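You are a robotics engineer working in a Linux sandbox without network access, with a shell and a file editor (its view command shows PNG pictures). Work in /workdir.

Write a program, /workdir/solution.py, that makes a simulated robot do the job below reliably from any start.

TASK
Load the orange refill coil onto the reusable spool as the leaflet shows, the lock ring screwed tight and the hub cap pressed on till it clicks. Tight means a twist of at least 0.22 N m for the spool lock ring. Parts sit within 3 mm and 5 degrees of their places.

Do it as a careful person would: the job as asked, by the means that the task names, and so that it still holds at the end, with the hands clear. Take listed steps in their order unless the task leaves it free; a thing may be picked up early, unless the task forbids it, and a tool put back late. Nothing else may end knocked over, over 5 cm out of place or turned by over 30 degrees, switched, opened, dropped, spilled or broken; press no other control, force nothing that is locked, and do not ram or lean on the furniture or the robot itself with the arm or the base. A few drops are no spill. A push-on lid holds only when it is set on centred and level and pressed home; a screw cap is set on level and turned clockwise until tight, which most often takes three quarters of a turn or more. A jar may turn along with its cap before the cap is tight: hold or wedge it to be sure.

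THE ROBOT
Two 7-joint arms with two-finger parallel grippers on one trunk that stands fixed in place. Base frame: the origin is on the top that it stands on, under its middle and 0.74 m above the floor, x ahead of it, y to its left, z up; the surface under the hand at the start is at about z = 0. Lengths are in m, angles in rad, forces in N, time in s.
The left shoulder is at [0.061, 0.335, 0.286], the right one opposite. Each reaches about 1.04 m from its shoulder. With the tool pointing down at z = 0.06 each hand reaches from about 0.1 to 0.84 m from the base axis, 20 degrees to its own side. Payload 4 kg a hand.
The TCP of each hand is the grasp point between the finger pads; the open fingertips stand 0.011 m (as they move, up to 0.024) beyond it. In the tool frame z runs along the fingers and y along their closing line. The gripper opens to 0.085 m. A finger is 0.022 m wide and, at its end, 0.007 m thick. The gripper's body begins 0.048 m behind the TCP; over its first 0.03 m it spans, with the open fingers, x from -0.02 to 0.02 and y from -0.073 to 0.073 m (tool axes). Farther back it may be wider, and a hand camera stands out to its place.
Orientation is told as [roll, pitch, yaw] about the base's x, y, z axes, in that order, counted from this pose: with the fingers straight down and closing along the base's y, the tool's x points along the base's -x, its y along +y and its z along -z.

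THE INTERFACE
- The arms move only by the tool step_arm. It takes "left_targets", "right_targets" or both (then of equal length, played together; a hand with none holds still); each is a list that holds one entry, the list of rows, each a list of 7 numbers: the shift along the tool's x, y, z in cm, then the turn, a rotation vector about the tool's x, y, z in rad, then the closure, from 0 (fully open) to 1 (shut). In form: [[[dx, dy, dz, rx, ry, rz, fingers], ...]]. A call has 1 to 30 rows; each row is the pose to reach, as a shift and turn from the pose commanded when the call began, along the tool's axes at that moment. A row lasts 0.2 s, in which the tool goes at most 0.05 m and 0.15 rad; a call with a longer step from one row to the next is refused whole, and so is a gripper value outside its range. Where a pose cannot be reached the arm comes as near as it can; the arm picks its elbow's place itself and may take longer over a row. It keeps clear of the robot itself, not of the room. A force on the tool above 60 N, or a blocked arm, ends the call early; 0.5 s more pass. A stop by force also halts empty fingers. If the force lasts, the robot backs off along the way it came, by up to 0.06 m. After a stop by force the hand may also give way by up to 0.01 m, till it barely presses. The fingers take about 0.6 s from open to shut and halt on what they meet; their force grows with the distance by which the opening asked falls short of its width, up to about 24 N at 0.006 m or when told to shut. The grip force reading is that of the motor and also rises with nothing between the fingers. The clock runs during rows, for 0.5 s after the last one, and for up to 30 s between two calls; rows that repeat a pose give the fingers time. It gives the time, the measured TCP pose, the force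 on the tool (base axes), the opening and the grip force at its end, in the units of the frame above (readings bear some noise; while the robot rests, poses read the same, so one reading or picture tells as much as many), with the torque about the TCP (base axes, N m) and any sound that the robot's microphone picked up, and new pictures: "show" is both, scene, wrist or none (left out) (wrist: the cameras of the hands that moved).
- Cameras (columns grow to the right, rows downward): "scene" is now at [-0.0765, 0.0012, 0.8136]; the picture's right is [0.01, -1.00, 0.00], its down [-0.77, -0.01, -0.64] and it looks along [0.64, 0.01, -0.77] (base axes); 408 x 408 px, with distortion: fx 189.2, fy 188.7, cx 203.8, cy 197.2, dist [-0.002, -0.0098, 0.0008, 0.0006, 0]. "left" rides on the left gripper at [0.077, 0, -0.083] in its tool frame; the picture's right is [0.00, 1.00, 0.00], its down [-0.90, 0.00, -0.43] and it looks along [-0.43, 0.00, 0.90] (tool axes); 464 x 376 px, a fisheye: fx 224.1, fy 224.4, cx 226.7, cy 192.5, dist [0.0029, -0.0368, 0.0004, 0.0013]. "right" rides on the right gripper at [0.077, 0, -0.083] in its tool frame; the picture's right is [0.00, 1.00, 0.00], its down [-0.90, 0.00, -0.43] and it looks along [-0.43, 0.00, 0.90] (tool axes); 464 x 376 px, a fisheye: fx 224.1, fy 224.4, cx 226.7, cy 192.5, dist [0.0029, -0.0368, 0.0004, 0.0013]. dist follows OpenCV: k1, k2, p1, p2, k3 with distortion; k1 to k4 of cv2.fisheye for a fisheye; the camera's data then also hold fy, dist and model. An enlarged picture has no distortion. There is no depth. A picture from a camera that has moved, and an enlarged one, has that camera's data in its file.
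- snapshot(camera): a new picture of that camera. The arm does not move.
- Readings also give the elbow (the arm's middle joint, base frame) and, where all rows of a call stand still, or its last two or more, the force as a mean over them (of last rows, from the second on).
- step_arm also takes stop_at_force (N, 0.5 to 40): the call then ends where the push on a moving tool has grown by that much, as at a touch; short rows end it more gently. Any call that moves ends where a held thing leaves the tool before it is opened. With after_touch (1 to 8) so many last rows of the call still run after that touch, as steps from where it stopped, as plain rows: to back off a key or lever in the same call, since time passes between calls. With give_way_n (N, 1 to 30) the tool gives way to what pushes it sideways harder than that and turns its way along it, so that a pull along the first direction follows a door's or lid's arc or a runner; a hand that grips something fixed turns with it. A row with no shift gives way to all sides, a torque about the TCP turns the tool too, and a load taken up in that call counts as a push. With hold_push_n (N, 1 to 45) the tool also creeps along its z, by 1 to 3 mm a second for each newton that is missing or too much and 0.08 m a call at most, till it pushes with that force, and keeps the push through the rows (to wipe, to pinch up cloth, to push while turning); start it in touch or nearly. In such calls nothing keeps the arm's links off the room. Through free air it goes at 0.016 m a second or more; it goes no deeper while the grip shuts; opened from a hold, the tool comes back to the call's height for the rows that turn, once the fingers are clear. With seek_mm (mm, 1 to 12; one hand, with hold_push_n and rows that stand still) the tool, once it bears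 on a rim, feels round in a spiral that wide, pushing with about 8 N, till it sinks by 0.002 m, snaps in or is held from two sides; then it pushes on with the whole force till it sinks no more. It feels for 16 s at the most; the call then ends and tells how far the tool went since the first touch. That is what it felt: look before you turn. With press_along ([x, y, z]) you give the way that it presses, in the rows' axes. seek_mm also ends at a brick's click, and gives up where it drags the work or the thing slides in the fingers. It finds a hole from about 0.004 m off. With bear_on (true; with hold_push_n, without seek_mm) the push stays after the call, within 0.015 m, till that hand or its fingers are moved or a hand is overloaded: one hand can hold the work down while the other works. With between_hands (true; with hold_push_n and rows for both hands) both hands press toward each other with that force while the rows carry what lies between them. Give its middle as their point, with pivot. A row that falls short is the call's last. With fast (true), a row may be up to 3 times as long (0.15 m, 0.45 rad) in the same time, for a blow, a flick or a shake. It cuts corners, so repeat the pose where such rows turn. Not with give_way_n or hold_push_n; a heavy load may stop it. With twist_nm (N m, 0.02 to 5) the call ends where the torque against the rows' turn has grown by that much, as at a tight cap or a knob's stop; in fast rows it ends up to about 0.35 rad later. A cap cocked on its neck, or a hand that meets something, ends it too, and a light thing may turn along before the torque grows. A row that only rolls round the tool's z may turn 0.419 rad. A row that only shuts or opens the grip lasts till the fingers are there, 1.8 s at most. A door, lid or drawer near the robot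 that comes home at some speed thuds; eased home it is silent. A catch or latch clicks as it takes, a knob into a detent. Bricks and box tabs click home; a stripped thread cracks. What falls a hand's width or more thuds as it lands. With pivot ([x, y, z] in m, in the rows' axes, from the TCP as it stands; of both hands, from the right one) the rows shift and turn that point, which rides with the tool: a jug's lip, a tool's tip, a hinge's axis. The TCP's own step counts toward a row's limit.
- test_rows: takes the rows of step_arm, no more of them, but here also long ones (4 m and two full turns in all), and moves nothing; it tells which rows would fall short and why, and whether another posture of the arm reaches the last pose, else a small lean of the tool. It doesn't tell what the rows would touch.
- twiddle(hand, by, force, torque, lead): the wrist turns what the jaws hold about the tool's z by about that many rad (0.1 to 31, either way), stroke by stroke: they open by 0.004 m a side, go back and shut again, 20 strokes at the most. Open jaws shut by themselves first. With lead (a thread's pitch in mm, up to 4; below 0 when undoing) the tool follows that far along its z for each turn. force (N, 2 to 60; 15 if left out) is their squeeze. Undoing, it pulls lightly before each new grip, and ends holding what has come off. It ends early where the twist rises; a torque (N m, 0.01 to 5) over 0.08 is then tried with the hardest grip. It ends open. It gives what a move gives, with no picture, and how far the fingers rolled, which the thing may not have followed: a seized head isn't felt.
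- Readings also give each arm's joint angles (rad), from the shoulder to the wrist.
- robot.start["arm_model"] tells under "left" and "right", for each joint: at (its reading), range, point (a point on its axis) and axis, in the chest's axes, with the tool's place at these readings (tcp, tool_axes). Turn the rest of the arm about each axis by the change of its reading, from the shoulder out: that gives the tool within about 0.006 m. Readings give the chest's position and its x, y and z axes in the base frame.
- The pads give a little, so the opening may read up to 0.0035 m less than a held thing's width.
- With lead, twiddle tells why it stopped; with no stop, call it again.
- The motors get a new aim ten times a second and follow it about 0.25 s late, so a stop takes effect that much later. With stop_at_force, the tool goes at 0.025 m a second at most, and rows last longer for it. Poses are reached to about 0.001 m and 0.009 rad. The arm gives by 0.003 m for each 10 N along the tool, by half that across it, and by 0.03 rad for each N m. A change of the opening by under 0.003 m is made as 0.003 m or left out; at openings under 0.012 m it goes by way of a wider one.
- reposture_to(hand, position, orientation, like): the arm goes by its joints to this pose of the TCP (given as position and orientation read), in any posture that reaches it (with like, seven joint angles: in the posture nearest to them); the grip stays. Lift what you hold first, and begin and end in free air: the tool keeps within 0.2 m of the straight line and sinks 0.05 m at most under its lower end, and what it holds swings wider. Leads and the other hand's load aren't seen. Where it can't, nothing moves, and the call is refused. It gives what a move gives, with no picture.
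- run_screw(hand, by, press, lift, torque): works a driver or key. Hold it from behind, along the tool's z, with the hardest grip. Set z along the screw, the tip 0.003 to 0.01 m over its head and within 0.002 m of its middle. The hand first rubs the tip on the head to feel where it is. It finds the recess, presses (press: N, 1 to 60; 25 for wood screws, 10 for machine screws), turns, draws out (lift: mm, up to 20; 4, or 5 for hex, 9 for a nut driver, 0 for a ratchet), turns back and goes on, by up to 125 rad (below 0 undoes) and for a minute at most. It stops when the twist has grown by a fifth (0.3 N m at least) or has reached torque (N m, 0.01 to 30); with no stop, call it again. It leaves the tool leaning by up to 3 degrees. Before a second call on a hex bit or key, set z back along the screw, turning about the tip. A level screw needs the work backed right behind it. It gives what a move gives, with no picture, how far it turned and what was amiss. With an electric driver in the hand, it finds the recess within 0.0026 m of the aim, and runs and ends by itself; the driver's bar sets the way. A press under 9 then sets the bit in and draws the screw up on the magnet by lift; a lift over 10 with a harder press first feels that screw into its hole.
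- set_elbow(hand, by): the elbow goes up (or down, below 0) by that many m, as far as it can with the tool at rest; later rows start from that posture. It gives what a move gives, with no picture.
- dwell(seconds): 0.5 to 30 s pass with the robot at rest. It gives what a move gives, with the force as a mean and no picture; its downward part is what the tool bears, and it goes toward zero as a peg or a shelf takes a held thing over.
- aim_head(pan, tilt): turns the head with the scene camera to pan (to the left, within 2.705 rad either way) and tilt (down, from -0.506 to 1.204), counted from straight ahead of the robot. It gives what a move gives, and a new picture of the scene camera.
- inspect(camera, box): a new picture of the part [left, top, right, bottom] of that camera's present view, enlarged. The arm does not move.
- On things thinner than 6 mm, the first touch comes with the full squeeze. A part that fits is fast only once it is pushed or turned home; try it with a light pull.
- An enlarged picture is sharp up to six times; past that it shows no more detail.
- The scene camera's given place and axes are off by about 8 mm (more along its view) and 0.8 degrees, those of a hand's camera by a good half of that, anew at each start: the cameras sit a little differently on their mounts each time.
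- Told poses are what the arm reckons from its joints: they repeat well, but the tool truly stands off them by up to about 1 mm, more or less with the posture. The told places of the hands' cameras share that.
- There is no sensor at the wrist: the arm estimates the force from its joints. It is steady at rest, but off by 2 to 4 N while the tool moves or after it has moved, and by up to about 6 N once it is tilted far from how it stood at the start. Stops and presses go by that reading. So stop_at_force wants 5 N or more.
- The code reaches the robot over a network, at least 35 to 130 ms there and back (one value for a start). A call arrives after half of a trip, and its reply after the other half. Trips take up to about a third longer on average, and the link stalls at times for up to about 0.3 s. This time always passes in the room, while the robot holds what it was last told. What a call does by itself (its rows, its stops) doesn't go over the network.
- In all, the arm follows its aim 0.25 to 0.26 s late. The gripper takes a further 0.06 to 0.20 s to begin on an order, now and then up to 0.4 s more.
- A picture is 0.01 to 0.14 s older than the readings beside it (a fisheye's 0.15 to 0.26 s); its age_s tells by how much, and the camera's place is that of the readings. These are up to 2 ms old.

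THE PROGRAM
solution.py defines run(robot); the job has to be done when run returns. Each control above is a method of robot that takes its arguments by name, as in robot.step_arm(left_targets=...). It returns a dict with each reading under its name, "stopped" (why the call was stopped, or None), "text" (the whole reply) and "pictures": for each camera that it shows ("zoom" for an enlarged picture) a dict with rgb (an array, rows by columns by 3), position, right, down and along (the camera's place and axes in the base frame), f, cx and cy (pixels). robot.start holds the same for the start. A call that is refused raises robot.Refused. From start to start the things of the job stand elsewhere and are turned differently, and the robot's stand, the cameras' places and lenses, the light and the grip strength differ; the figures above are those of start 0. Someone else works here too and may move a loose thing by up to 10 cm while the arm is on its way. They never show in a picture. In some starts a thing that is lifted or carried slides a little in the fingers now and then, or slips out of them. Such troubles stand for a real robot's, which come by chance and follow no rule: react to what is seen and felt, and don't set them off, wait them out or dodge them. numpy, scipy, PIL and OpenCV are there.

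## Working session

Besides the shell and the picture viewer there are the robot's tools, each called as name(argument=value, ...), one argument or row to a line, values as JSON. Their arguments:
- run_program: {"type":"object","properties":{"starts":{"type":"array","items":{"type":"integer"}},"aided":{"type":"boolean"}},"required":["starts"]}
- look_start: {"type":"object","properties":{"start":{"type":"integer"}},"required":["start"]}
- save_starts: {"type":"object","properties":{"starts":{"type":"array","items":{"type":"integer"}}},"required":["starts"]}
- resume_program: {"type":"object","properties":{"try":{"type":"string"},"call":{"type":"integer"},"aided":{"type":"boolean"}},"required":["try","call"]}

Start 0 reads:
time_s: 0.0
left_position: [0.4481, 0.1046, 0.2934]
left_orientation: [0.0, -0.002, 0.0]
left_force: [0.0, 0.0, 0.0]
left_wrist_torque: [0.0, 0.0, 0.0]
left_grip_width: 0.0851
left_gripper_force: 0.2
left_joint angles: [0.168, 0.401, -0.531, 1.459, 0.204, 1.335, 2.431]
left_elbow: [0.22, 0.3089, 0.6751]
right_position: [0.4989, -0.3356, 0.2451]
right_orientation: [-0.003, -0.003, 0.002]
right_force: [0.0, 0.0, 0.0]
right_wrist_torque: [0.0, 0.0, 0.0]
right_grip_width: 0.0851
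right_gripper_force: 0.0
right_joint angles: [-0.665, 0.572, -1.047, 1.592, 0.518, 1.274, 2.679]
right_elbow: [0.2301, -0.4751, 0.642]
chest position: [0.0, 0.0002, 0.2857]
chest axes: [[1.0, 0.0, 0.0], [0.0, 1.0, 0.0], [0.0, 0.0, 1.0]]
head pan, tilt: [0.014, 0.876]
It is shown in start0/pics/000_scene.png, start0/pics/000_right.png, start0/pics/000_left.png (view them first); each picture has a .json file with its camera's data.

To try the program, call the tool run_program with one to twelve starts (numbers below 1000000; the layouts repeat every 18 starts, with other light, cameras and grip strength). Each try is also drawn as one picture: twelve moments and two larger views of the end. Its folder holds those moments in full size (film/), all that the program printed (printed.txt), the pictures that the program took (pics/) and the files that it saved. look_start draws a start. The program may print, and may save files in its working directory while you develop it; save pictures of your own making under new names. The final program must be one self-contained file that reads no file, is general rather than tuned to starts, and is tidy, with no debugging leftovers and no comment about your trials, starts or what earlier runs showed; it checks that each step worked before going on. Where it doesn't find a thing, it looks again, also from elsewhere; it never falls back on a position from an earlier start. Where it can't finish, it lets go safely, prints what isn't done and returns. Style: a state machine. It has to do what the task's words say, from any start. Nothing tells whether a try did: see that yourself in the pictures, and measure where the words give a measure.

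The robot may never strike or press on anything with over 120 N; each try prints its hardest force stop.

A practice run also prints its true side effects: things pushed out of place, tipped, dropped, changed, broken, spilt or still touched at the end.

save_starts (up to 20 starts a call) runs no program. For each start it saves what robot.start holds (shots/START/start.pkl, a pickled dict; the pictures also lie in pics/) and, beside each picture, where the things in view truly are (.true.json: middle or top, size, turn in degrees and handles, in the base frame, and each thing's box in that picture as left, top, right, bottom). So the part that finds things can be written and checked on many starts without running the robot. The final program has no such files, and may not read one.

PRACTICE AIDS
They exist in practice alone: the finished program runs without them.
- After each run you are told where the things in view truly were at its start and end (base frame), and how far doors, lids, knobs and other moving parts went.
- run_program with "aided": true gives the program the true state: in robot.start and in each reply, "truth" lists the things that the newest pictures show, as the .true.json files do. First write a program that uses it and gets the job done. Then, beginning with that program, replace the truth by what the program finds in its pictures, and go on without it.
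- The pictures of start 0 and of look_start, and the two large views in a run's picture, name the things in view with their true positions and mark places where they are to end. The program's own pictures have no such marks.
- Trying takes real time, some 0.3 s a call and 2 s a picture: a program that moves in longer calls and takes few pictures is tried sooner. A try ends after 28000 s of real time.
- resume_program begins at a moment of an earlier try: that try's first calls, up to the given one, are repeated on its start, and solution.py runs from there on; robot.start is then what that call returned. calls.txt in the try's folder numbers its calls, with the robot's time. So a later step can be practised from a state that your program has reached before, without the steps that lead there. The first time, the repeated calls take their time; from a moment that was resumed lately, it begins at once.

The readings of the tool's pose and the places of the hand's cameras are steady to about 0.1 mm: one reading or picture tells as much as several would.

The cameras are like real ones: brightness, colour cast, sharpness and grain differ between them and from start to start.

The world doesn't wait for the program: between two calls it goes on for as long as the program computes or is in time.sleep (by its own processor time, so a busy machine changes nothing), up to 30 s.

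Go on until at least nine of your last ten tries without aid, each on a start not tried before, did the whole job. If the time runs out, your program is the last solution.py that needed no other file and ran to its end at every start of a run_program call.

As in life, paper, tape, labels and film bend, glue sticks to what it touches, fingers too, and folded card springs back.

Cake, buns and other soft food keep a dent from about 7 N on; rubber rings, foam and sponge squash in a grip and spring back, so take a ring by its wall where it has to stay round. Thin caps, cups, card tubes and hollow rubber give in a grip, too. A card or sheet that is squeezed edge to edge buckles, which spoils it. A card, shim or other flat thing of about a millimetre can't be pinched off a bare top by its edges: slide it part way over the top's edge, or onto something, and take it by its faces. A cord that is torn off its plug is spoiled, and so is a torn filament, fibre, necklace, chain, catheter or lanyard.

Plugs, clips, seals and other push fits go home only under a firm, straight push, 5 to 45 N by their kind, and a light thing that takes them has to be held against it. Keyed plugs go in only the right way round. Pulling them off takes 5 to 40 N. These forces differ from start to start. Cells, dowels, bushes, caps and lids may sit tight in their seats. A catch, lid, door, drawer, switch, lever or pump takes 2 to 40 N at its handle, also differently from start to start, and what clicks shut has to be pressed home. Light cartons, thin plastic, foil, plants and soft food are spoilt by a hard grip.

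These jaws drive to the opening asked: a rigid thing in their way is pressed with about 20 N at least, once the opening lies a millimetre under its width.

```bash
cd /workdir; ls -laR . | head -50; nproc; free -g; python3 -c "import cv2, numpy, scipy; print(cv2.__version__, numpy.__version__, scipy.__version__)"; python3 --version
```

```text
.:
total 16
drwxr-xr-x  4 agent agent 4096 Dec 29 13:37 .
drwxr-xr-x 22 root  root  4096 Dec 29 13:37 ..
drwxr-xr-x  2 agent agent 4096 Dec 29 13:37 pics
drwxr-xr-x  3 agent agent 4096 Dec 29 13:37 start0

./pics:
total 8
drwxr-xr-x 2 agent agent 4096 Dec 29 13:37 .
drwxr-xr-x 4 agent agent 4096 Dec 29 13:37 ..

./start0:
total 12
drwxr-xr-x 3 agent agent 4096 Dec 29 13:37 .
drwxr-xr-x 4 agent agent 4096 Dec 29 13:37 ..
drwxr-xr-x 2 agent agent 4096 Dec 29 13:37 pics

./start0/pics:
total 780
drwxr-xr-x 2 agent agent   4096 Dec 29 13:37 .
drwxr-xr-x 3 agent agent   4096 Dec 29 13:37 ..
-rw-r--r-- 1 agent agent    270 Jan  1  1970 000_left.json
-rw-r--r-- 1 agent agent 232689 Jan  1  1970 000_left.png
-rw-r--r-- 1 agent agent    274 Jan  1  1970 000_right.json
-rw-r--r-- 1 agent agent 265363 Jan  1  1970 000_right.png
-rw-r--r-- 1 agent agent    276 Jan  1  1970 000_scene.json
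-rw-r--r-- 1 agent agent 277726 Jan  1  1970 000_scene.png
2
               total        used        free      shared  buff/cache   available
Mem:               3           0           3           0           0           3
Swap:              0           0           0
4.12.0 2.3.5 1.16.1
Python 3.13.15
```

View /workdir/start0/pics/000_scene.png

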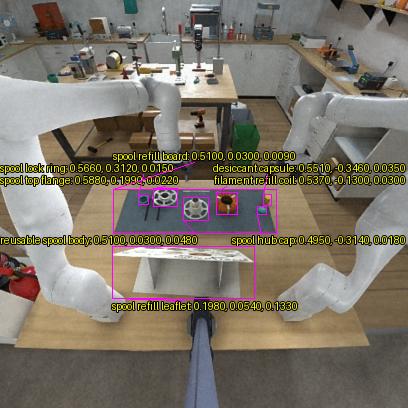

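View /workdir/start0/pics/000_right.png

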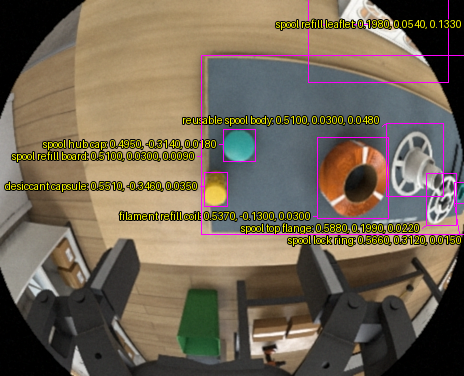

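View /workdir/start0/pics/000_left.png

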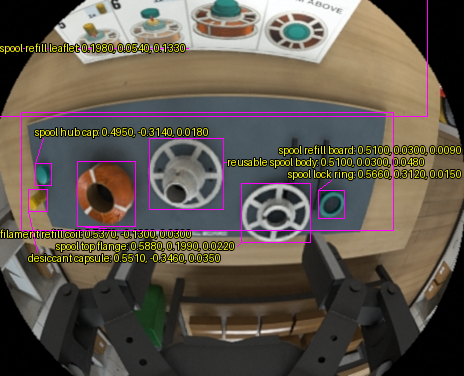

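save_starts(
  starts=[0,1,2,3,4,5,6,7,8,9,10,11,12,13,14,15,16,17],
)

```text
shots/0: start.pkl, pics/000_scene.true.json, pics/000_right.true.json, pics/000_left.true.json
shots/1: start.pkl, pics/000_scene.true.json, pics/000_right.true.json, pics/000_left.true.json
shots/2: start.pkl, pics/000_scene.true.json, pics/000_right.true.json, pics/000_left.true.json
shots/3: start.pkl, pics/000_scene.true.json, pics/000_right.true.json, pics/000_left.true.json
shots/4: start.pkl, pics/000_scene.true.json, pics/000_right.true.json, pics/000_left.true.json
shots/5: start.pkl, pics/000_scene.true.json, pics/000_right.true.json, pics/000_left.true.json
shots/6: start.pkl, pics/000_scene.true.json, pics/000_right.true.json, pics/000_left.true.json
shots/7: start.pkl, pics/000_scene.true.json, pics/000_right.true.json, pics/000_left.true.json
shots/8: start.pkl, pics/000_scene.true.json, pics/000_right.true.json, pics/000_left.true.json
shots/9: start.pkl, pics/000_scene.true.json, pics/000_right.true.json, pics/000_left.true.json
shots/10: start.pkl, pics/000_scene.true.json, pics/000_right.true.json, pics/000_left.true.json
shots/11: start.pkl, pics/000_scene.true.json, pics/000_right.true.json, pics/000_left.true.json
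shots/12: start.pkl, pics/000_scene.true.json, pics/000_right.true.json, pics/000_left.true.json
shots/13: start.pkl, pics/000_scene.true.json, pics/000_right.true.json, pics/000_left.true.json
shots/14: start.pkl, pics/000_scene.true.json, pics/000_right.true.json, pics/000_left.true.json
shots/15: start.pkl, pics/000_scene.true.json, pics/000_right.true.json, pics/000_left.true.json
shots/16: start.pkl, pics/000_scene.true.json, pics/000_right.true.json, pics/000_left.true.json
shots/17: start.pkl, pics/000_scene.true.json, pics/000_right.true.json, pics/000_left.true.json
```

```bash
cd /workdir; cat start0/pics/*.json
```

```text
{"position": [0.3719, 0.1038, 0.376], "right": [0.0007, 1.0, -0.0009], "down": [0.902, -0.0003, 0.4318], "along": [0.4318, -0.0011, -0.902], "f": 224.1, "cx": 226.7, "cy": 192.5, "fy": 224.4, "dist": [0.0029, -0.0368, 0.0004, 0.0013], "model": "fisheye", "age_s": 0.186}{"position": [0.4224, -0.3357, 0.3277], "right": [-0.0017, 1.0, -0.0045], "down": [0.9005, 0.0035, 0.4347], "along": [0.4347, -0.0033, -0.9005], "f": 224.1, "cx": 226.7, "cy": 192.5, "fy": 224.4, "dist": [0.0029, -0.0368, 0.0004, 0.0013], "model": "fisheye", "age_s": 0.224}{"position": [-0.0765, 0.0012, 0.8136], "right": [0.0143, -0.9999, 0.0], "down": [-0.7684, -0.011, -0.6399], "along": [0.6399, 0.0092, -0.7684], "f": 189.2, "cx": 203.8, "cy": 197.2, "fy": 188.7, "dist": [-0.002, -0.0098, 0.0008, 0.0006, 0], "model": "radial", "age_s": 0.041}
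```

```bash
cd /workdir; ls shots/0 shots/0/pics; cat shots/0/pics/000_scene.true.json; echo; python3 -c "
import pickle
d=pickle.load(open('shots/0/start.pkl','rb'))
for k,v in d.items():
    if k=='pictures':
        for c,p in v.items():
            print(c,{a:(b.shape if hasattr(b,'shape') and a=='rgb' else b) for a,b in p.items()})
    else: print(k,':',v)
"
```

```text
shots/0:
pics
start.pkl

shots/0/pics:
000_left.json
000_left.png
000_left.true.json
000_right.json
000_right.png
000_right.true.json
000_scene.json
000_scene.png
000_scene.true.json
{"time_s": 0.0, "things": [{"name": "filament refill coil", "centre": [0.537, -0.13, 0.03], "size": [0.113, 0.113, 0.042], "yaw": -84.0, "tilt": 0, "foot_top_z": [0.009, 0.051], "box": [216, 192, 237, 214]}, {"name": "spool top flange", "centre": [0.588, 0.199, 0.022], "size": [0.132, 0.132, 0.014], "yaw": -180.0, "tilt": 5, "foot_top_z": [0.007, 0.037], "box": [153, 188, 177, 206]}, {"name": "desiccant capsule", "centre": [0.551, -0.346, 0.035], "size": [0.03, 0.03, 0.052], "yaw": -87.0, "tilt": 0, "foot_top_z": [0.009, 0.061], "box": [263, 194, 271, 205]}, {"name": "spool lock ring", "centre": [0.566, 0.312, 0.015], "size": [0.056, 0.056, 0.012], "yaw": 74.0, "tilt": 0, "foot_top_z": [0.009, 0.021], "box": [138, 195, 148, 204]}, {"name": "spool hub cap", "centre": [0.495, -0.314, 0.018], "size": [0.043, 0.043, 0.018], "yaw": -2.0, "tilt": 0, "foot_top_z": [0.009, 0.027], "box": [257, 206, 266, 214]}, {"name": "reusable spool body", "centre": [0.51, 0.03, 0.048], "size": [0.132, 0.132, 0.078], "yaw": 90.0, "tilt": 0, "foot_top_z": [0.009, 0.087], "box": [183, 197, 208, 220]}, {"name": "spool refill board", "centre": [0.51, 0.03, 0.009], "size": [0.78, 0.28, 0.017], "yaw": 90.0, "tilt": 0, "foot_top_z": [0.0, 0.017], "box":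 [113, 189, 276, 233]}, {"name": "spool refill leaflet", "centre": [0.198, 0.054, 0.133], "size": [0.42, 0.193, 0.265], "yaw": 87.0, "tilt": 0, "foot_top_z": [0.0, 0.265], "box": [112, 246, 254, 298]}]}
stopped : None
text : time_s: 0.0
left_position: [0.4481, 0.1046, 0.2934]
left_orientation: [0.0, -0.002, 0.0]
left_force: [0.0, 0.0, 0.0]
left_wrist_torque: [0.0, 0.0, 0.0]
left_grip_width: 0.0851
left_gripper_force: 0.2
left_joint angles: [0.168, 0.401, -0.531, 1.459, 0.204, 1.335, 2.431]
left_elbow: [0.22, 0.3089, 0.6751]
right_position: [0.4989, -0.3356, 0.2451]
right_orientation: [-0.003, -0.003, 0.002]
right_force: [0.0, 0.0, 0.0]
right_wrist_torque: [0.0, 0.0, 0.0]
right_grip_width: 0.0851
right_gripper_force: 0.0
right_joint angles: [-0.665, 0.572, -1.047, 1.592, 0.518, 1.274, 2.679]
right_elbow: [0.2301, -0.4751, 0.642]
chest position: [0.0, 0.0002, 0.2857]
chest axes: [[1.0, 0.0, 0.0], [0.0, 1.0, 0.0], [0.0, 0.0, 1.0]]
head pan, tilt: [0.014, 0.876]
time_s : 0.0
left_position : [0.4481, 0.1046, 0.2934]
left_orientation : [0.0, -0.002, 0.0]
left_force : [0.0, 0.0, 0.0]
left_wrist_torque : [0.0, 0.0, 0.0]
left_grip_width : 0.0851
left_gripper_force : 0.2
left_joint angles : [0.168, 0.401, -0.531, 1.459, 0.204, 1.335, 2.431]
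left_elbow : [0.22, 0.3089, 0.6751]
right_position : [0.4989, -0.3356, 0.2451]
right_orientation : [-0.003, -0.003, 0.002]
right_force : [0.0, 0.0, 0.0]
right_wrist_torque : [0.0, 0.0, 0.0]
right_grip_width : 0.0851
right_gripper_force : 0.0
right_joint angles : [-0.665, 0.572, -1.047, 1.592, 0.518, 1.274, 2.679]
right_elbow : [0.2301, -0.4751, 0.642]
chest position : [0.0, 0.0002, 0.2857]
chest axes : [[1.0, 0.0, 0.0], [0.0, 1.0, 0.0], [0.0, 0.0, 1.0]]
head pan, tilt : [0.014, 0.876]
scene {'position': array([-0.0765,  0.0012,  0.8136]), 'right': array([ 0.0143, -0.9999,  0.    ]), 'down': array([-0.7684, -0.011 , -0.6399]), 'along': array([ 0.6399,  0.0092, -0.7684]), 'f': 189.2, 'cx': 203.8, 'cy': 197.2, 'fy': 188.7, 'dist': array([-0.002 , -0.0098,  0.0008,  0.0006,  0.    ]), 'model': 'radial', 'age_s': 0.041, 'rgb': (408, 408, 3)}
right {'position': array([ 0.4224, -0.3357,  0.3277]), 'right': array([-0.0017,  1.    , -0.0045]), 'down': array([0.9005, 0.0035, 0.4347]), 'along': array([ 0.4347, -0.0033, -0.9005]), 'f': 224.1, 'cx': 226.7, 'cy': 192.5, 'fy': 224.4, 'dist': array([ 0.0029, -0.0368,  0.0004,  0.0013]), 'model': 'fisheye', 'age_s': 0.224, 'rgb': (376, 464, 3)}
left {'position': array([0.3719, 0.1038, 0.376 ]), 'right': array([ 7.e-04,  1.e+00, -9.e-04]), 'down': array([ 9.020e-01, -3.000e-04,  4.318e-01]), 'along': array([ 0.4318, -0.0011, -0.902 ]), 'f': 224.1, 'cx': 226.7, 'cy': 192.5, 'fy': 224.4, 'dist': array([ 0.0029, -0.0368,  0.0004,  0.0013]), 'model': 'fisheye', 'age_s': 0.186, 'rgb': (376, 464, 3)}
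arm_model : {'left': {'at': [0.16703, 0.40073, -0.53058, 1.45927, 0.20473, 1.3357, 2.43142], 'range': [[-3.05433, 3.05433], [-2.19911, 2.19911], [-3.05433, 3.05433], [0.03491, 2.53073], [-3.05433, 3.05433], [-2.04204, 2.04204], [-3.05433, 3.05433]], 'point': [[0.06, 0.33, -0.1283], [0.0609, 0.3353, 0.0], [0.1429, 0.3279, 0.1938], [0.2199, 0.3094, 0.3887], [0.3698, 0.1722, 0.3417], [0.4478, 0.1049, 0.3171], [0.4479, 0.1047, 0.1497]], 'axis': [[0.0, 0.0, -1.0], [0.1663, 0.9861, 0.0], [0.3846, -0.0649, 0.9208], [0.6029, 0.773, -0.1974], [0.7375, -0.6344, -0.2318], [0.6522, 0.7581, 0.0004], [0.0012, -0.0005, -1.0]], 'slides': [False, False, False, False, False, False, False], 'tcp': [0.4481, 0.1046, 0.0076], 'tool_axes': [[-1.0, 0.0003, -0.0012], [0.0003, 1.0, -0.0005], [0.0012, -0.0005, -1.0]]}, 'right': {'at': [-0.66567, 0.57264, -1.0465, 1.59244, 0.51766, 1.27496, 2.67838], 'range': [[-3.05433, 3.05433], [-2.19911, 2.19911], [-3.05433, 3.05433], [0.03491, 2.53073], [-3.05433, 3.05433], [-2.04204, 2.04204], [-3.05433, 3.05433]], 'point': [[0.06, -0.33, -0.1283], [0.0567, -0.3342, 0.0], [0.1424, -0.4097, 0.1769], [0.2304, -0.4747, 0.3567], [0.4071, -0.3801, 0.2993], [0.4977, -0.3346, 0.2687], [0.4984, -0.335, 0.1012]], 'axis': [[0.0, 0.0, 1.0], [0.6177, 0.7865, 0.0], [-0.4262, 0.3347, -0.8405], [-0.263, 0.8431, 0.4691], [-0.8561, -0.4281, 0.2894], [-0.4487, 0.8937, -0.0052], [-0.0043, 0.0037, 1.0]], 'slides': [False, False, False, False, False, False, False], 'tcp': [0.499, -0.3356, -0.0408], 'tool_axes': [[-1.0, -0.002, -0.0043], [-0.002, 1.0, -0.0037], [0.0043, -0.0037, -1.0]]}}
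```

```bash
cd /workdir; python3 -c "
import json
for s in range(18):
    d=json.load(open(f'shots/{s}/pics/000_scene.true.json'))
    print('start',s)
    for t in sorted(d['things'],key=lambda t:t['name']):
        print('   ',t['name'].ljust(24),t['centre'],t['size'],t['yaw'],t['tilt'],t['foot_top_z'], {k:v for k,v in t.items() if k not in ('name','centre','size','yaw','tilt','foot_top_z','box')})
"
python3 -c "
from PIL import Image
ims=[Image.open(f'/workdir/shots/{s}/pics/000_scene.png') for s in range(18)]
W=Image.new('RGB',(6*306,3*306))
for i,im in enumerate(ims):
    W.paste(im.crop((80,120,330,370)).resize((306,306),Image.LANCZOS),((i%6)*306,(i//6)*306))
W.save('/workdir/pics/all_scene.png')
"
```

```text
start 0
    desiccant capsule        [0.551, -0.346, 0.035] [0.03, 0.03, 0.052] -87.0 0 [0.009, 0.061] {}
    filament refill coil     [0.537, -0.13, 0.03] [0.113, 0.113, 0.042] -84.0 0 [0.009, 0.051] {}
    reusable spool body      [0.51, 0.03, 0.048] [0.132, 0.132, 0.078] 90.0 0 [0.009, 0.087] {}
    spool hub cap            [0.495, -0.314, 0.018] [0.043, 0.043, 0.018] -2.0 0 [0.009, 0.027] {}
    spool lock ring          [0.566, 0.312, 0.015] [0.056, 0.056, 0.012] 74.0 0 [0.009, 0.021] {}
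    spool refill board       [0.51, 0.03, 0.009] [0.78, 0.28, 0.017] 90.0 0 [0.0, 0.017] {}
    spool refill leaflet     [0.198, 0.054, 0.133] [0.42, 0.193, 0.265] 87.0 0 [0.0, 0.265] {}
    spool top flange         [0.588, 0.199, 0.022] [0.132, 0.132, 0.014] -180.0 5 [0.007, 0.037] {}
start 1
    desiccant capsule        [0.518, -0.39, 0.035] [0.03, 0.03, 0.052] -168.0 0 [0.009, 0.061] {}
    filament refill coil     [0.613, 0.039, 0.028] [0.113, 0.113, 0.042] -9.0 8 [-0.001, 0.058] {}
    reusable spool body      [0.46, -0.02, 0.048] [0.132, 0.132, 0.078] 90.0 0 [0.009, 0.087] {}
    spool hub cap            [0.44, -0.282, 0.018] [0.043, 0.043, 0.018] 92.0 0 [0.009, 0.027] {}
    spool lock ring          [0.597, 0.371, 0.012] [0.056, 0.056, 0.012] 35.0 12 [-0.001, 0.025] {}
    spool refill board       [0.46, -0.02, 0.009] [0.78, 0.28, 0.017] 90.0 0 [0.0, 0.017] {}
    spool refill leaflet     [0.195, -0.02, 0.133] [0.42, 0.193, 0.265] 90.0 0 [0.0, 0.265] {}
    spool top flange         [0.493, 0.217, 0.024] [0.132, 0.132, 0.014] 9.0 0 [0.017, 0.031] {}
start 2
    desiccant capsule        [0.59, -0.456, 0.035] [0.03, 0.03, 0.052] 45.0 0 [0.009, 0.061] {}
    filament refill coil     [0.656, -0.282, 0.029] [0.113, 0.113, 0.042] 121.0 9 [-0.003, 0.062] {}
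    reusable spool body      [0.51, -0.07, 0.048] [0.132, 0.132, 0.078] 90.0 0 [0.009, 0.087] {}
    spool hub cap            [0.459, -0.456, 0.018] [0.043, 0.043, 0.018] 63.0 0 [0.009, 0.027] {}
    spool lock ring          [0.618, 0.315, 0.015] [0.056, 0.056, 0.012] 142.0 0 [0.009, 0.021] {}
    spool refill board       [0.51, -0.07, 0.009] [0.78, 0.28, 0.017] 90.0 0 [0.0, 0.017] {}
    spool refill leaflet     [0.245, -0.07, 0.133] [0.42, 0.193, 0.265] 90.0 0 [0.0, 0.265] {}
    spool top flange         [0.577, 0.155, 0.024] [0.132, 0.132, 0.014] -98.0 0 [0.017, 0.031] {}
start 3
    desiccant capsule        [0.423, -0.444, 0.035] [0.03, 0.03, 0.052] 2.0 0 [0.009, 0.061] {}
    filament refill coil     [0.58, -0.233, 0.03] [0.113, 0.113, 0.042] 100.0 0 [0.009, 0.051] {}
    reusable spool body      [0.51, -0.07, 0.048] [0.132, 0.132, 0.078] 90.0 0 [0.009, 0.087] {}
    spool hub cap            [0.486, -0.421, 0.018] [0.043, 0.043, 0.018] -55.0 0 [0.009, 0.027] {}
    spool lock ring          [0.63, 0.056, 0.015] [0.056, 0.056, 0.012] 49.0 0 [0.009, 0.021] {}
    spool refill board       [0.51, -0.07, 0.009] [0.78, 0.28, 0.017] 90.0 0 [0.0, 0.017] {}
    spool refill leaflet     [0.208, -0.005, 0.133] [0.42, 0.193, 0.265] 90.0 0 [0.0, 0.265] {}
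    spool top flange         [0.644, 0.183, 0.017] [0.132, 0.132, 0.014] -76.0 7 [0.001, 0.033] {}
start 4
    desiccant capsule        [0.57, -0.335, 0.035] [0.03, 0.03, 0.052] 90.0 0 [0.009, 0.061] {}
    filament refill coil     [0.644, -0.227, 0.03] [0.113, 0.113, 0.042] -56.0 0 [0.009, 0.051] {}
    reusable spool body      [0.51, -0.02, 0.048] [0.132, 0.132, 0.078] 90.0 0 [0.009, 0.087] {}
    spool hub cap            [0.501, -0.283, 0.018] [0.043, 0.043, 0.018] 164.0 0 [0.009, 0.027] {}
    spool lock ring          [0.612, 0.358, 0.015] [0.056, 0.056, 0.012] -77.0 0 [0.009, 0.021] {}
    spool refill board       [0.51, -0.02, 0.009] [0.78, 0.28, 0.017] 90.0 0 [0.0, 0.017] {}
    spool refill leaflet     [0.209, 0.022, 0.133] [0.42, 0.193, 0.265] 91.0 0 [0.0, 0.265] {}
    spool top flange         [0.66, 0.225, 0.015] [0.132, 0.132, 0.014] 20.0 7 [-0.002, 0.032] {}
start 5
    desiccant capsule        [0.56, -0.34, 0.035] [0.03, 0.03, 0.052] 109.0 0 [0.009, 0.061] {}
    filament refill coil     [0.639, -0.179, 0.03] [0.113, 0.113, 0.042] -170.0 0 [0.009, 0.051] {}
    reusable spool body      [0.51, 0.03, 0.048] [0.132, 0.132, 0.078] 90.0 0 [0.009, 0.087] {}
    spool hub cap            [0.429, -0.372, 0.015] [0.043, 0.043, 0.018] -73.0 17 [-0.001, 0.031] {}
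    spool lock ring          [0.633, 0.269, 0.015] [0.056, 0.056, 0.012] -55.0 0 [0.009, 0.021] {}
    spool refill board       [0.51, 0.03, 0.009] [0.78, 0.28, 0.017] 90.0 0 [0.0, 0.017] {}
    spool refill leaflet     [0.245, 0.03, 0.133] [0.42, 0.193, 0.265] 90.0 0 [0.0, 0.265] {}
    spool top flange         [0.565, 0.386, 0.016] [0.132, 0.132, 0.014] -52.0 0 [0.009, 0.023] {}
start 6
    desiccant capsule        [0.534, -0.268, 0.035] [0.03, 0.03, 0.052] 63.0 0 [0.009, 0.061] {}
    filament refill coil     [0.549, -0.162, 0.03] [0.113, 0.113, 0.042] 161.0 0 [0.009, 0.051] {}
    reusable spool body      [0.51, 0.03, 0.048] [0.132, 0.132, 0.078] 90.0 0 [0.009, 0.087] {}
    spool hub cap            [0.477, -0.359, 0.018] [0.043, 0.043, 0.018] 171.0 0 [0.009, 0.027] {}
    spool lock ring          [0.487, 0.147, 0.015] [0.056, 0.056, 0.012] -6.0 0 [0.009, 0.021] {}
    spool refill board       [0.51, 0.03, 0.009] [0.78, 0.28, 0.017] 90.0 0 [0.0, 0.017] {}
    spool refill leaflet     [0.245, 0.03, 0.133] [0.42, 0.193, 0.265] 90.0 0 [0.0, 0.265] {}
    spool top flange         [0.644, 0.182, 0.016] [0.132, 0.132, 0.014] -88.0 0 [0.009, 0.023] {}
start 7
    desiccant capsule        [0.52, -0.443, 0.035] [0.03, 0.03, 0.052] -132.0 0 [0.009, 0.061] {}
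    filament refill coil     [0.641, -0.263, 0.03] [0.113, 0.113, 0.042] 35.0 0 [0.009, 0.051] {}
    reusable spool body      [0.51, -0.07, 0.048] [0.132, 0.132, 0.078] 90.0 0 [0.009, 0.087] {}
    spool hub cap            [0.414, -0.457, 0.018] [0.043, 0.043, 0.018] 42.0 0 [0.009, 0.027] {}
    spool lock ring          [0.639, 0.322, 0.012] [0.056, 0.056, 0.012] 161.0 13 [-0.001, 0.026] {}
    spool refill board       [0.51, -0.07, 0.009] [0.78, 0.28, 0.017] 90.0 0 [0.0, 0.017] {}
    spool refill leaflet     [0.203, -0.027, 0.133] [0.42, 0.193, 0.265] 88.0 0 [0.0, 0.265] {}
    spool top flange         [0.546, 0.304, 0.016] [0.132, 0.132, 0.014] 50.0 0 [0.009, 0.023] {}
start 8
    desiccant capsule        [0.567, -0.444, 0.035] [0.03, 0.03, 0.052] -135.0 0 [0.009, 0.061] {}
    filament refill coil     [0.59, -0.274, 0.03] [0.113, 0.113, 0.042] -45.0 0 [0.009, 0.051] {}
    reusable spool body      [0.51, -0.07, 0.048] [0.132, 0.132, 0.078] 90.0 0 [0.009, 0.087] {}
    spool hub cap            [0.485, -0.414, 0.018] [0.043, 0.043, 0.018] -53.0 0 [0.009, 0.027] {}
    spool lock ring          [0.582, 0.291, 0.015] [0.056, 0.056, 0.012] -28.0 0 [0.009, 0.021] {}
    spool refill board       [0.51, -0.07, 0.009] [0.78, 0.28, 0.017] 90.0 0 [0.0, 0.017] {}
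    spool refill leaflet     [0.245, -0.07, 0.133] [0.42, 0.193, 0.265] 90.0 0 [0.0, 0.265] {}
    spool top flange         [0.557, 0.14, 0.024] [0.132, 0.132, 0.014] -76.0 0 [0.017, 0.031] {}
start 9
    desiccant capsule        [0.471, -0.378, 0.026] [0.03, 0.03, 0.052] 69.0 0 [0.0, 0.052] {}
    filament refill coil     [0.607, -0.176, 0.03] [0.113, 0.113, 0.042] 68.0 0 [0.009, 0.051] {}
    reusable spool body      [0.51, 0.03, 0.048] [0.132, 0.132, 0.078] 90.0 0 [0.009, 0.087] {}
    spool hub cap            [0.564, -0.342, 0.018] [0.043, 0.043, 0.018] -150.0 0 [0.009, 0.027] {}
    spool lock ring          [0.599, 0.355, 0.015] [0.056, 0.056, 0.012] -163.0 0 [0.009, 0.021] {}
    spool refill board       [0.51, 0.03, 0.009] [0.78, 0.28, 0.017] 90.0 0 [0.0, 0.017] {}
    spool refill leaflet     [0.245, 0.03, 0.133] [0.42, 0.193, 0.265] 90.0 0 [0.0, 0.265] {}
    spool top flange         [0.574, 0.219, 0.022] [0.132, 0.132, 0.014] 160.0 5 [0.008, 0.036] {}
start 10
    desiccant capsule        [0.507, -0.353, 0.035] [0.03, 0.03, 0.052] 157.0 0 [0.009, 0.061] {}
    filament refill coil     [0.59, -0.135, 0.03] [0.113, 0.113, 0.042] 27.0 0 [0.009, 0.051] {}
    reusable spool body      [0.51, 0.03, 0.048] [0.132, 0.132, 0.078] 90.0 0 [0.009, 0.087] {}
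    spool hub cap            [0.492, -0.289, 0.018] [0.043, 0.043, 0.018] 75.0 0 [0.009, 0.027] {}
    spool lock ring          [0.638, 0.164, 0.015] [0.056, 0.056, 0.012] 118.0 0 [0.009, 0.021] {}
    spool refill board       [0.51, 0.03, 0.009] [0.78, 0.28, 0.017] 90.0 0 [0.0, 0.017] {}
    spool refill leaflet     [0.2, -0.014, 0.133] [0.42, 0.193, 0.265] 87.0 0 [0.0, 0.265] {}
    spool top flange         [0.554, 0.404, 0.016] [0.132, 0.132, 0.014] -51.0 0 [0.009, 0.023] {}
start 11
    desiccant capsule        [0.553, -0.351, 0.035] [0.03, 0.03, 0.052] 138.0 0 [0.009, 0.061] {}
    filament refill coil     [0.587, -0.202, 0.03] [0.113, 0.113, 0.042] -91.0 0 [0.009, 0.051] {}
    reusable spool body      [0.51, 0.03, 0.048] [0.132, 0.132, 0.078] 90.0 0 [0.009, 0.087] {}
    spool hub cap            [0.471, -0.351, 0.018] [0.043, 0.043, 0.018] 100.0 0 [0.009, 0.027] {}
    spool lock ring          [0.634, 0.243, 0.015] [0.056, 0.056, 0.012] 112.0 0 [0.009, 0.021] {}
    spool refill board       [0.51, 0.03, 0.009] [0.78, 0.28, 0.017] 90.0 0 [0.0, 0.017] {}
    spool refill leaflet     [0.197, -0.006, 0.133] [0.42, 0.193, 0.265] 87.0 0 [0.0, 0.265] {}
    spool top flange         [0.575, 0.343, 0.02] [0.132, 0.132, 0.014] -24.0 4 [0.008, 0.033] {}
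start 12
    desiccant capsule        [0.523, -0.374, 0.035] [0.03, 0.03, 0.052] -150.0 0 [0.009, 0.061] {}
    filament refill coil     [0.535, -0.197, 0.03] [0.113, 0.113, 0.042] -13.0 0 [0.009, 0.051] {}
    reusable spool body      [0.46, -0.02, 0.048] [0.132, 0.132, 0.078] 90.0 0 [0.009, 0.087] {}
    spool hub cap            [0.429, -0.35, 0.018] [0.043, 0.043, 0.018] -8.0 0 [0.009, 0.027] {}
    spool lock ring          [0.519, 0.316, 0.015] [0.056, 0.056, 0.012] 90.0 0 [0.009, 0.021] {}
    spool refill board       [0.46, -0.02, 0.009] [0.78, 0.28, 0.017] 90.0 0 [0.0, 0.017] {}
    spool refill leaflet     [0.195, -0.02, 0.133] [0.42, 0.193, 0.265] 90.0 0 [0.0, 0.265] {}
    spool top flange         [0.576, 0.24, 0.018] [0.132, 0.132, 0.014] 117.0 6 [0.003, 0.034] {}
start 13
    desiccant capsule        [0.57, -0.354, 0.015] [0.03, 0.03, 0.052] 0.0 90 [-0.005, 0.035] {}
    filament refill coil     [0.577, -0.143, 0.03] [0.113, 0.113, 0.042] 38.0 0 [0.009, 0.051] {}
    reusable spool body      [0.51, 0.08, 0.048] [0.132, 0.132, 0.078] 90.0 0 [0.009, 0.087] {}
    spool hub cap            [0.469, -0.307, 0.018] [0.043, 0.043, 0.018] 11.0 0 [0.009, 0.027] {}
    spool lock ring          [0.653, 0.439, 0.014] [0.056, 0.056, 0.012] -73.0 18 [-0.002, 0.031] {}
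    spool refill board       [0.51, 0.08, 0.009] [0.78, 0.28, 0.017] 90.0 0 [0.0, 0.017] {}
    spool refill leaflet     [0.208, 0.018, 0.133] [0.42, 0.193, 0.265] 91.0 0 [0.0, 0.265] {}
    spool top flange         [0.593, 0.243, 0.022] [0.132, 0.132, 0.014] -107.0 5 [0.007, 0.037] {}
start 14
    desiccant capsule        [0.54, -0.413, 0.015] [0.03, 0.03, 0.052] -5.0 90 [-0.002, 0.032] {}
    filament refill coil     [0.533, -0.175, 0.03] [0.113, 0.113, 0.042] 110.0 0 [0.009, 0.051] {}
    reusable spool body      [0.51, 0.03, 0.048] [0.132, 0.132, 0.078] 90.0 0 [0.009, 0.087] {}
    spool hub cap            [0.463, -0.368, 0.016] [0.043, 0.043, 0.018] 173.0 20 [-0.001, 0.032] {}
    spool lock ring          [0.64, 0.419, 0.012] [0.056, 0.056, 0.012] 12.0 14 [-0.003, 0.028] {}
    spool refill board       [0.51, 0.03, 0.009] [0.78, 0.28, 0.017] 90.0 0 [0.0, 0.017] {}
    spool refill leaflet     [0.201, -0.009, 0.133] [0.42, 0.193, 0.265] 92.0 0 [0.0, 0.265] {}
    spool top flange         [0.629, 0.277, 0.018] [0.132, 0.132, 0.014] 72.0 6 [0.003, 0.033] {}
start 15
    desiccant capsule        [0.584, -0.357, 0.035] [0.03, 0.03, 0.052] 125.0 0 [0.009, 0.061] {}
    filament refill coil     [0.632, -0.247, 0.03] [0.113, 0.113, 0.042] -8.0 0 [0.009, 0.051] {}
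    reusable spool body      [0.51, -0.02, 0.048] [0.132, 0.132, 0.078] 90.0 0 [0.009, 0.087] {}
    spool hub cap            [0.506, -0.313, 0.018] [0.043, 0.043, 0.018] -143.0 0 [0.009, 0.027] {}
    spool lock ring          [0.583, 0.354, 0.015] [0.056, 0.056, 0.012] 166.0 0 [0.009, 0.021] {}
    spool refill board       [0.51, -0.02, 0.009] [0.78, 0.28, 0.017] 90.0 0 [0.0, 0.017] {}
    spool refill leaflet     [0.2, -0.06, 0.133] [0.42, 0.193, 0.265] 88.0 0 [0.0, 0.265] {}
    spool top flange         [0.605, 0.155, 0.021] [0.132, 0.132, 0.014] -160.0 7 [0.005, 0.038] {}
start 16
    desiccant capsule        [0.571, -0.258, 0.035] [0.03, 0.03, 0.052] -67.0 0 [0.009, 0.061] {}
    filament refill coil     [0.574, -0.142, 0.03] [0.113, 0.113, 0.042] -168.0 0 [0.009, 0.051] {}
    reusable spool body      [0.51, 0.03, 0.048] [0.132, 0.132, 0.078] 90.0 0 [0.009, 0.087] {}
    spool hub cap            [0.511, -0.34, 0.018] [0.043, 0.043, 0.018] -173.0 0 [0.009, 0.027] {}
    spool lock ring          [0.553, 0.38, 0.015] [0.056, 0.056, 0.012] -91.0 0 [0.009, 0.021] {}
    spool refill board       [0.51, 0.03, 0.009] [0.78, 0.28, 0.017] 90.0 0 [0.0, 0.017] {}
    spool refill leaflet     [0.245, 0.03, 0.133] [0.42, 0.193, 0.265] 90.0 0 [0.0, 0.265] {}
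    spool top flange         [0.644, 0.242, 0.017] [0.132, 0.132, 0.014] 160.0 6 [0.001, 0.033] {}
start 17
    desiccant capsule        [0.487, -0.249, 0.035] [0.03, 0.03, 0.052] -168.0 0 [0.009, 0.061] {}
    filament refill coil     [0.539, -0.134, 0.03] [0.113, 0.113, 0.042] 37.0 0 [0.009, 0.051] {}
    reusable spool body      [0.51, 0.03, 0.048] [0.132, 0.132, 0.078] 90.0 0 [0.009, 0.087] {}
    spool hub cap            [0.534, -0.374, 0.014] [0.043, 0.043, 0.018] 77.0 16 [-0.001, 0.03] {}
    spool lock ring          [0.608, 0.394, 0.015] [0.056, 0.056, 0.012] 25.0 0 [0.009, 0.021] {}
    spool refill board       [0.51, 0.03, 0.009] [0.78, 0.28, 0.017] 90.0 0 [0.0, 0.017] {}
    spool refill leaflet     [0.245, 0.03, 0.133] [0.42, 0.193, 0.265] 90.0 0 [0.0, 0.265] {}
    spool top flange         [0.646, 0.209, 0.017] [0.132, 0.132, 0.014] -160.0 7 [0.0, 0.033] {}
```

View /workdir/pics/all_scene.png

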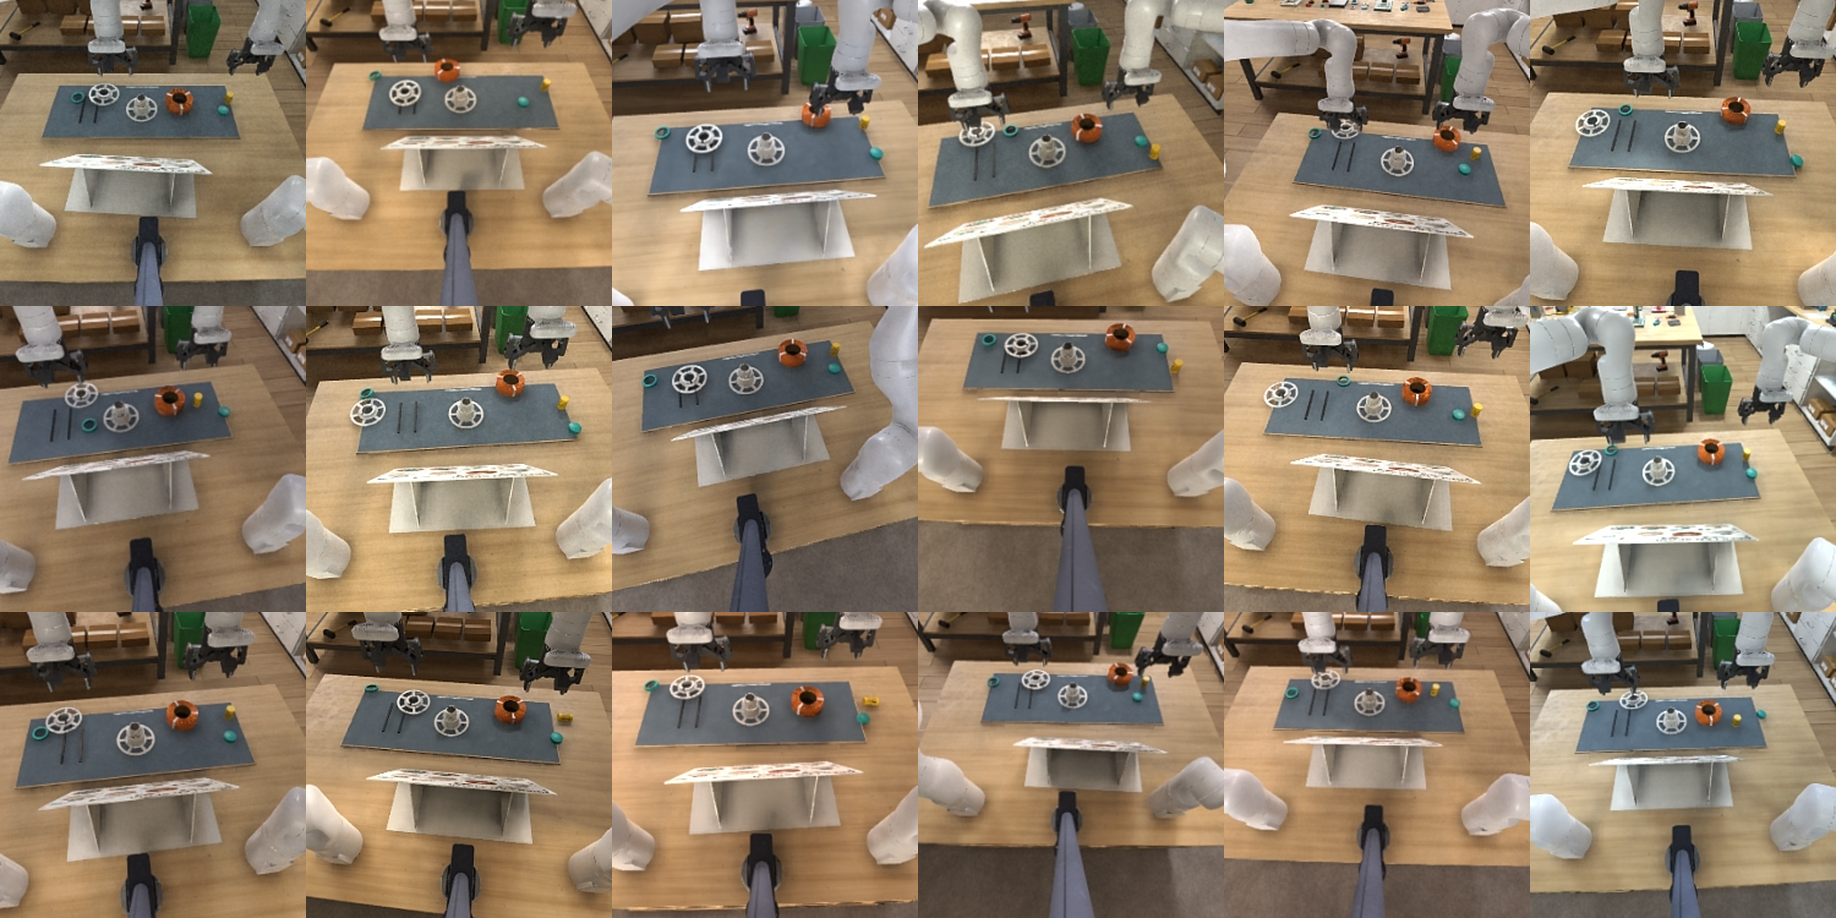

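```bash
mkdir -p /workdir/dev; cd /workdir; cat > dev/base.py <<'EOF'
import math
import numpy as np
import cv2
from scipy.spatial.transform import Rotation as Rot

R0 = np.diag([-1.0, 1.0, -1.0])

def rpy2R(rpy):
    return Rot.from_euler('xyz', rpy).as_matrix() @ R0

class Bot:
    def __init__(self, robot):
        self.r = robot
        self.last = robot.start
        self.cmd = {}
        self.grip = {}
        for h in ('left', 'right'):
            self.cmd[h] = self.pose(h)
            self.grip[h] = float(np.clip(1 - self.last[h + '_grip_width'] / 0.085, 0, 1))
    def pose(self, h):
        return np.array(self.last[h + '_position']), rpy2R(self.last[h + '_orientation'])
    def move(self, h, p, R=None, grip=None, step=0.04, astep=0.13, hold=0, **kw):
        while True:
            p0, Ra = self.cmd[h]
            if R is None: R = Ra
            g = self.grip[h] if grip is None else grip
            d = Ra.T @ (np.array(p) - p0)
            rv = Rot.from_matrix(Ra.T @ R).as_rotvec()
            n = max(1, math.ceil(np.linalg.norm(d) / step), math.ceil(np.linalg.norm(rv) / astep))
            m = min(n, 30 - hold)
            rows = [[*(d * 100 * i / n), *(rv * i / n), g] for i in range(1, m + 1)]
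            if m == n: rows += [rows[-1]] * hold
            rows = [[float(x) for x in r] for r in rows]
            self.last = self.r.step_arm(**{h + '_targets': [rows]}, **kw)
            self.grip[h] = g
            if self.last['stopped']:
                self.cmd[h] = self.pose(h)
                print('stopped', self.last['stopped'])
                return self.last
            self.cmd[h] = (p0 + Ra @ d * m / n, Ra @ Rot.from_rotvec(rv * m / n).as_matrix())
            if m == n: return self.last
EOF
cat dev/base.py > solution.py; cat >> solution.py <<'EOF'

def run(robot):
    b = Bot(robot)
    r = b.move('left', [0.47, 0.05, 0.22], rpy2R([0, 1.25, 0]), show='both')
    print(r['text'])
    print(r.keys())
    for box in ([60, 20, 400, 300], [80, 40, 240, 180], [220, 40, 380, 180], [80, 150, 240, 290], [220, 150, 380, 290]):
        r = robot.inspect(camera='left', box=box)
        print(r['text'], r.keys())
        print({k: (v.shape if k == 'rgb' else v) for k, v in r['pictures']['zoom'].items()})
EOF
```

```text
(no output)
```

run_program(
  starts=[0],
  aided=true,
)

```text
start 0: the program ran to its end; ended at 2 s after 6 calls; force stops 0; side effects: none; picture: runs/002_start0/film.png
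truly, at the start (base frame, m): filament refill coil middle [0.537, -0.13, 0.03], turned -84.0 degrees; spool top flange middle [0.588, 0.199, 0.022], turned -180.0 degrees; desiccant capsule middle [0.551, -0.346, 0.035], turned -87.0 degrees; spool lock ring middle [0.566, 0.312, 0.015], turned 74.0 degrees; spool hub cap middle [0.495, -0.314, 0.018], turned -2.0 degrees; reusable spool body middle [0.51, 0.03, 0.048], turned 90.0 degrees; spool refill board middle [0.51, 0.03, 0.009], turned 90.0 degrees; spool refill leaflet middle [0.198, 0.054, 0.133], turned 87.0 degrees
truly, at the end (base frame, m): filament refill coil middle [0.537, -0.13, 0.03], turned -84.0 degrees; spool top flange middle [0.588, 0.199, 0.022], turned -180.0 degrees; desiccant capsule middle [0.551, -0.346, 0.035], turned -87.0 degrees; spool lock ring middle [0.566, 0.312, 0.015], turned 74.0 degrees; spool hub cap middle [0.495, -0.314, 0.018], turned -2.0 degrees; reusable spool body middle [0.51, 0.03, 0.048], turned 90.0 degrees; spool refill board middle [0.51, 0.03, 0.009], turned 90.0 degrees; spool refill leaflet middle [0.198, 0.054, 0.133], turned 87.0 degrees
rque', 'left_grip_width', 'left_gripper_force', 'left_joint angles', 'left_elbow', 'left hand out of reach, approached as far as the arm can', 'right_position', 'right_orientation', 'right_force', 'right_wrist_torque', 'right_grip_width', 'right_gripper_force', 'right_joint angles', 'right_elbow', "left joints allow a turn about the tool's z of", 'chest position', 'chest axes', 'head pan, tilt', 'truth', 'pictures'])
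0.48 times; it has an f, cx and cy of its own dict_keys(['stopped', 'text', '0.48 times; it has an f, cx and cy of its own', 'truth', 'pictures'])
{'position': array([0.4569, 0.0729, 0.3636]), 'right': array([2.e-04, 1.e+00, 3.e-04]), 'down': array([ 9.645e-01, -2.000e-04, -2.641e-01]), 'along': array([-2.641e-01,  3.000e-04, -9.645e-01]), 'f': 108.2, 'cx': 231.8, 'cy': 231.8, 'age_s': 0.173, 'rgb': (464, 464, 3)}
1.91 times; it has an f, cx and cy of its own dict_keys(['stopped', 'text', '1.91 times; it has an f, cx and cy of its own', 'truth', 'pictures'])
{'position': array([0.4569, 0.0728, 0.3638]), 'right': array([3.e-04, 1.e+00, 1.e-04]), 'down': array([ 9.646e-01, -3.000e-04, -2.638e-01]), 'along': array([-2.638e-01,  1.000e-04, -9.646e-01]), 'f': 427.2, 'cx': 433.4, 'cy': 468.9, 'age_s': 0.187, 'rgb': (464, 464, 3)}
1.83 times; it has an f, cx and cy of its own dict_keys(['stopped', 'text', '1.83 times; it has an f, cx and cy of its own', 'truth', 'pictures'])
{'position': array([0.4569, 0.0728, 0.3639]), 'right': array([ 2.e-04,  1.e+00, -0.e+00]), 'down': array([ 9.647e-01, -2.000e-04, -2.634e-01]), 'along': array([-0.2634, -0.    , -0.9647]), 'f': 410.5, 'cx': 14.6, 'cy': 466.6, 'age_s': 0.177, 'rgb': (464, 464, 3)}
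2.27 times; it has an f, cx and cy of its own dict_keys(['stopped', 'text', '2.27 times; it has an f, cx and cy of its own', 'truth', 'pictures'])
{'position': array([0.4569, 0.0728, 0.3639]), 'right': array([ 2.e-04,  1.e+00, -1.e-04]), 'down': array([ 9.648e-01, -2.000e-04, -2.631e-01]), 'along': array([-0.2631, -0.    , -0.9648]), 'f': 507.8, 'cx': 431.7, 'cy': 146.3, 'age_s': 0.167, 'rgb': (464, 464, 3)}
2.20 times; it has an f, cx and cy of its own dict_keys(['stopped', 'text', '2.20 times; it has an f, cx and cy of its own', 'truth', 'pictures'])
{'position': array([0.4569, 0.0728, 0.3639]), 'right': array([ 1.e-04,  1.e+00, -1.e-04]), 'down': array([ 9.649e-01, -2.000e-04, -2.629e-01]), 'along': array([-2.629e-01, -1.000e-04, -9.649e-01]), 'f': 493.6, 'cx': 15.4, 'cy': 146.7, 'age_s': 0.191, 'rgb': (464, 464, 3)}
```

```bash
cd /workdir; ls -R runs/002_start0; head -c 2500 runs/002_start0/printed.txt; cat runs/002_start0/calls.txt
```

```text
runs/002_start0:
calls.txt
film
film.png
pics
printed.txt
solution.py

runs/002_start0/film:
00_0s.png
01_0s.png
02_0s.png
03_2s.png
04_2s.png
05_2s.png
06_2s.png
07_2s.png
08_2s.png
09_2s.png
10_2s.png
11_2s.png

runs/002_start0/pics:
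000_left.json
000_left.png
000_right.json
000_right.png
000_scene.json
000_scene.png
001_left.json
001_left.png
001_scene.json
001_scene.png
002_zoom.json
002_zoom.png
003_zoom.json
003_zoom.png
004_zoom.json
004_zoom.png
005_zoom.json
005_zoom.png
006_zoom.json
006_zoom.png
time_s: 1.9
left_position: [0.4602, 0.0741, 0.2504]
left_orientation: [0.002, 0.712, 0.002]
left_force: [-0.6, 0.4, -3.7]
left_wrist_torque: [0.49, 0.4, -0.3]
left_grip_width: 0.0851
left_gripper_force: 0.1
left_joint angles: [0.239, 1.005, -0.525, 0.744, 0.019, 2.054, 2.47]
left_elbow: [0.405, 0.2521, 0.5139]
left hand out of reach, approached as far as the arm can: row 6 (row 6: joint 6 at its end (1 is at the shoulder); short by 0.003 m and 0.035 rad)
right_position: [0.499, -0.3357, 0.2451]
right_orientation: [-0.003, -0.005, 0.002]
right_force: [-0.1, -0.1, 0.0]
right_wrist_torque: [0.01, -0.02, 0.0]
right_grip_width: 0.0851
right_gripper_force: 0.0
right_joint angles: [-0.667, 0.572, -1.047, 1.593, 0.518, 1.274, 2.679]
right_elbow: [0.2301, -0.4752, 0.6431]
left joints allow a turn about the tool's z of: [0.698, -5.585]
chest position: [0.0, 0.0002, 0.2857]
chest axes: [[1.0, 0.0, -0.0001], [0.0, 1.0, 0.0], [0.0001, 0.0, 1.0]]
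head pan, tilt: [0.014, 0.876]
dict_keys(['stopped', 'text', 'time_s', 'left_position', 'left_orientation', 'left_force', 'left_wrist_torque', 'left_grip_width', 'left_gripper_force', 'left_joint angles', 'left_elbow', 'left hand out of reach, approached as far as the arm can', 'right_position', 'right_orientation', 'right_force', 'right_wrist_torque', 'right_grip_width', 'right_gripper_force', 'right_joint angles', 'right_elbow', "left joints allow a turn about the tool's z of", 'chest position', 'chest axes', 'head pan, tilt', 'truth', 'pictures'])
0.48 times; it has an f, cx and cy of its own dict_keys(['stopped', 'text', '0.48 times; it has an f, cx and cy of its own', 'truth', 'pictures'])
{'position': array([0.4569, 0.0729, 0.3636]), 'right': array([2.e-04, 1.e+00, 3.e-04]), 'down': array([ 9.645e-01, -2.000e-04, -2.641e-01]), 'along': array([-2.641e-01,  3.000e-04, -9.645e-01]), 'f': 108.2, 'cx': 231.8, 'cy': 231.8, 'age_s': 0.173, 'rgb': (464, 464, 3)}
1.91 times; it has an f, cx and cy of its own dict_keys(['stopped', 'text', '1.91 times; it has an f, cx and cy of its own', 'truth', 'pictures'])
{'position': array([0.4569, 0.0728, 0.3638]), 'right': array([3.e-04, 1.e+00, 1.e-04]), 'down': array([ 9.646e-01, -3.000e-04, -2.638e-01]), 'along': array([-2.638e-01,  1.000e-04, -9.646e-01]), 'f': 427.2, 'cx': 433.4, 'cy': 468.9, 'age_s': 0.187, 'rgb': (464, 464, 3)}
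1.83 times; it has an f, cx and cy of its own dict_keys(['stopped', 'text', '1.83 times; it has an f, cx and cy of its own', 'truth', 'pictures'])
{'position': 1 1.9 s step_arm
2 2.0 s inspect
3 2.1 s inspect
4 2.1 s inspect
5 2.2 s inspect
6 2.3 s inspect
```

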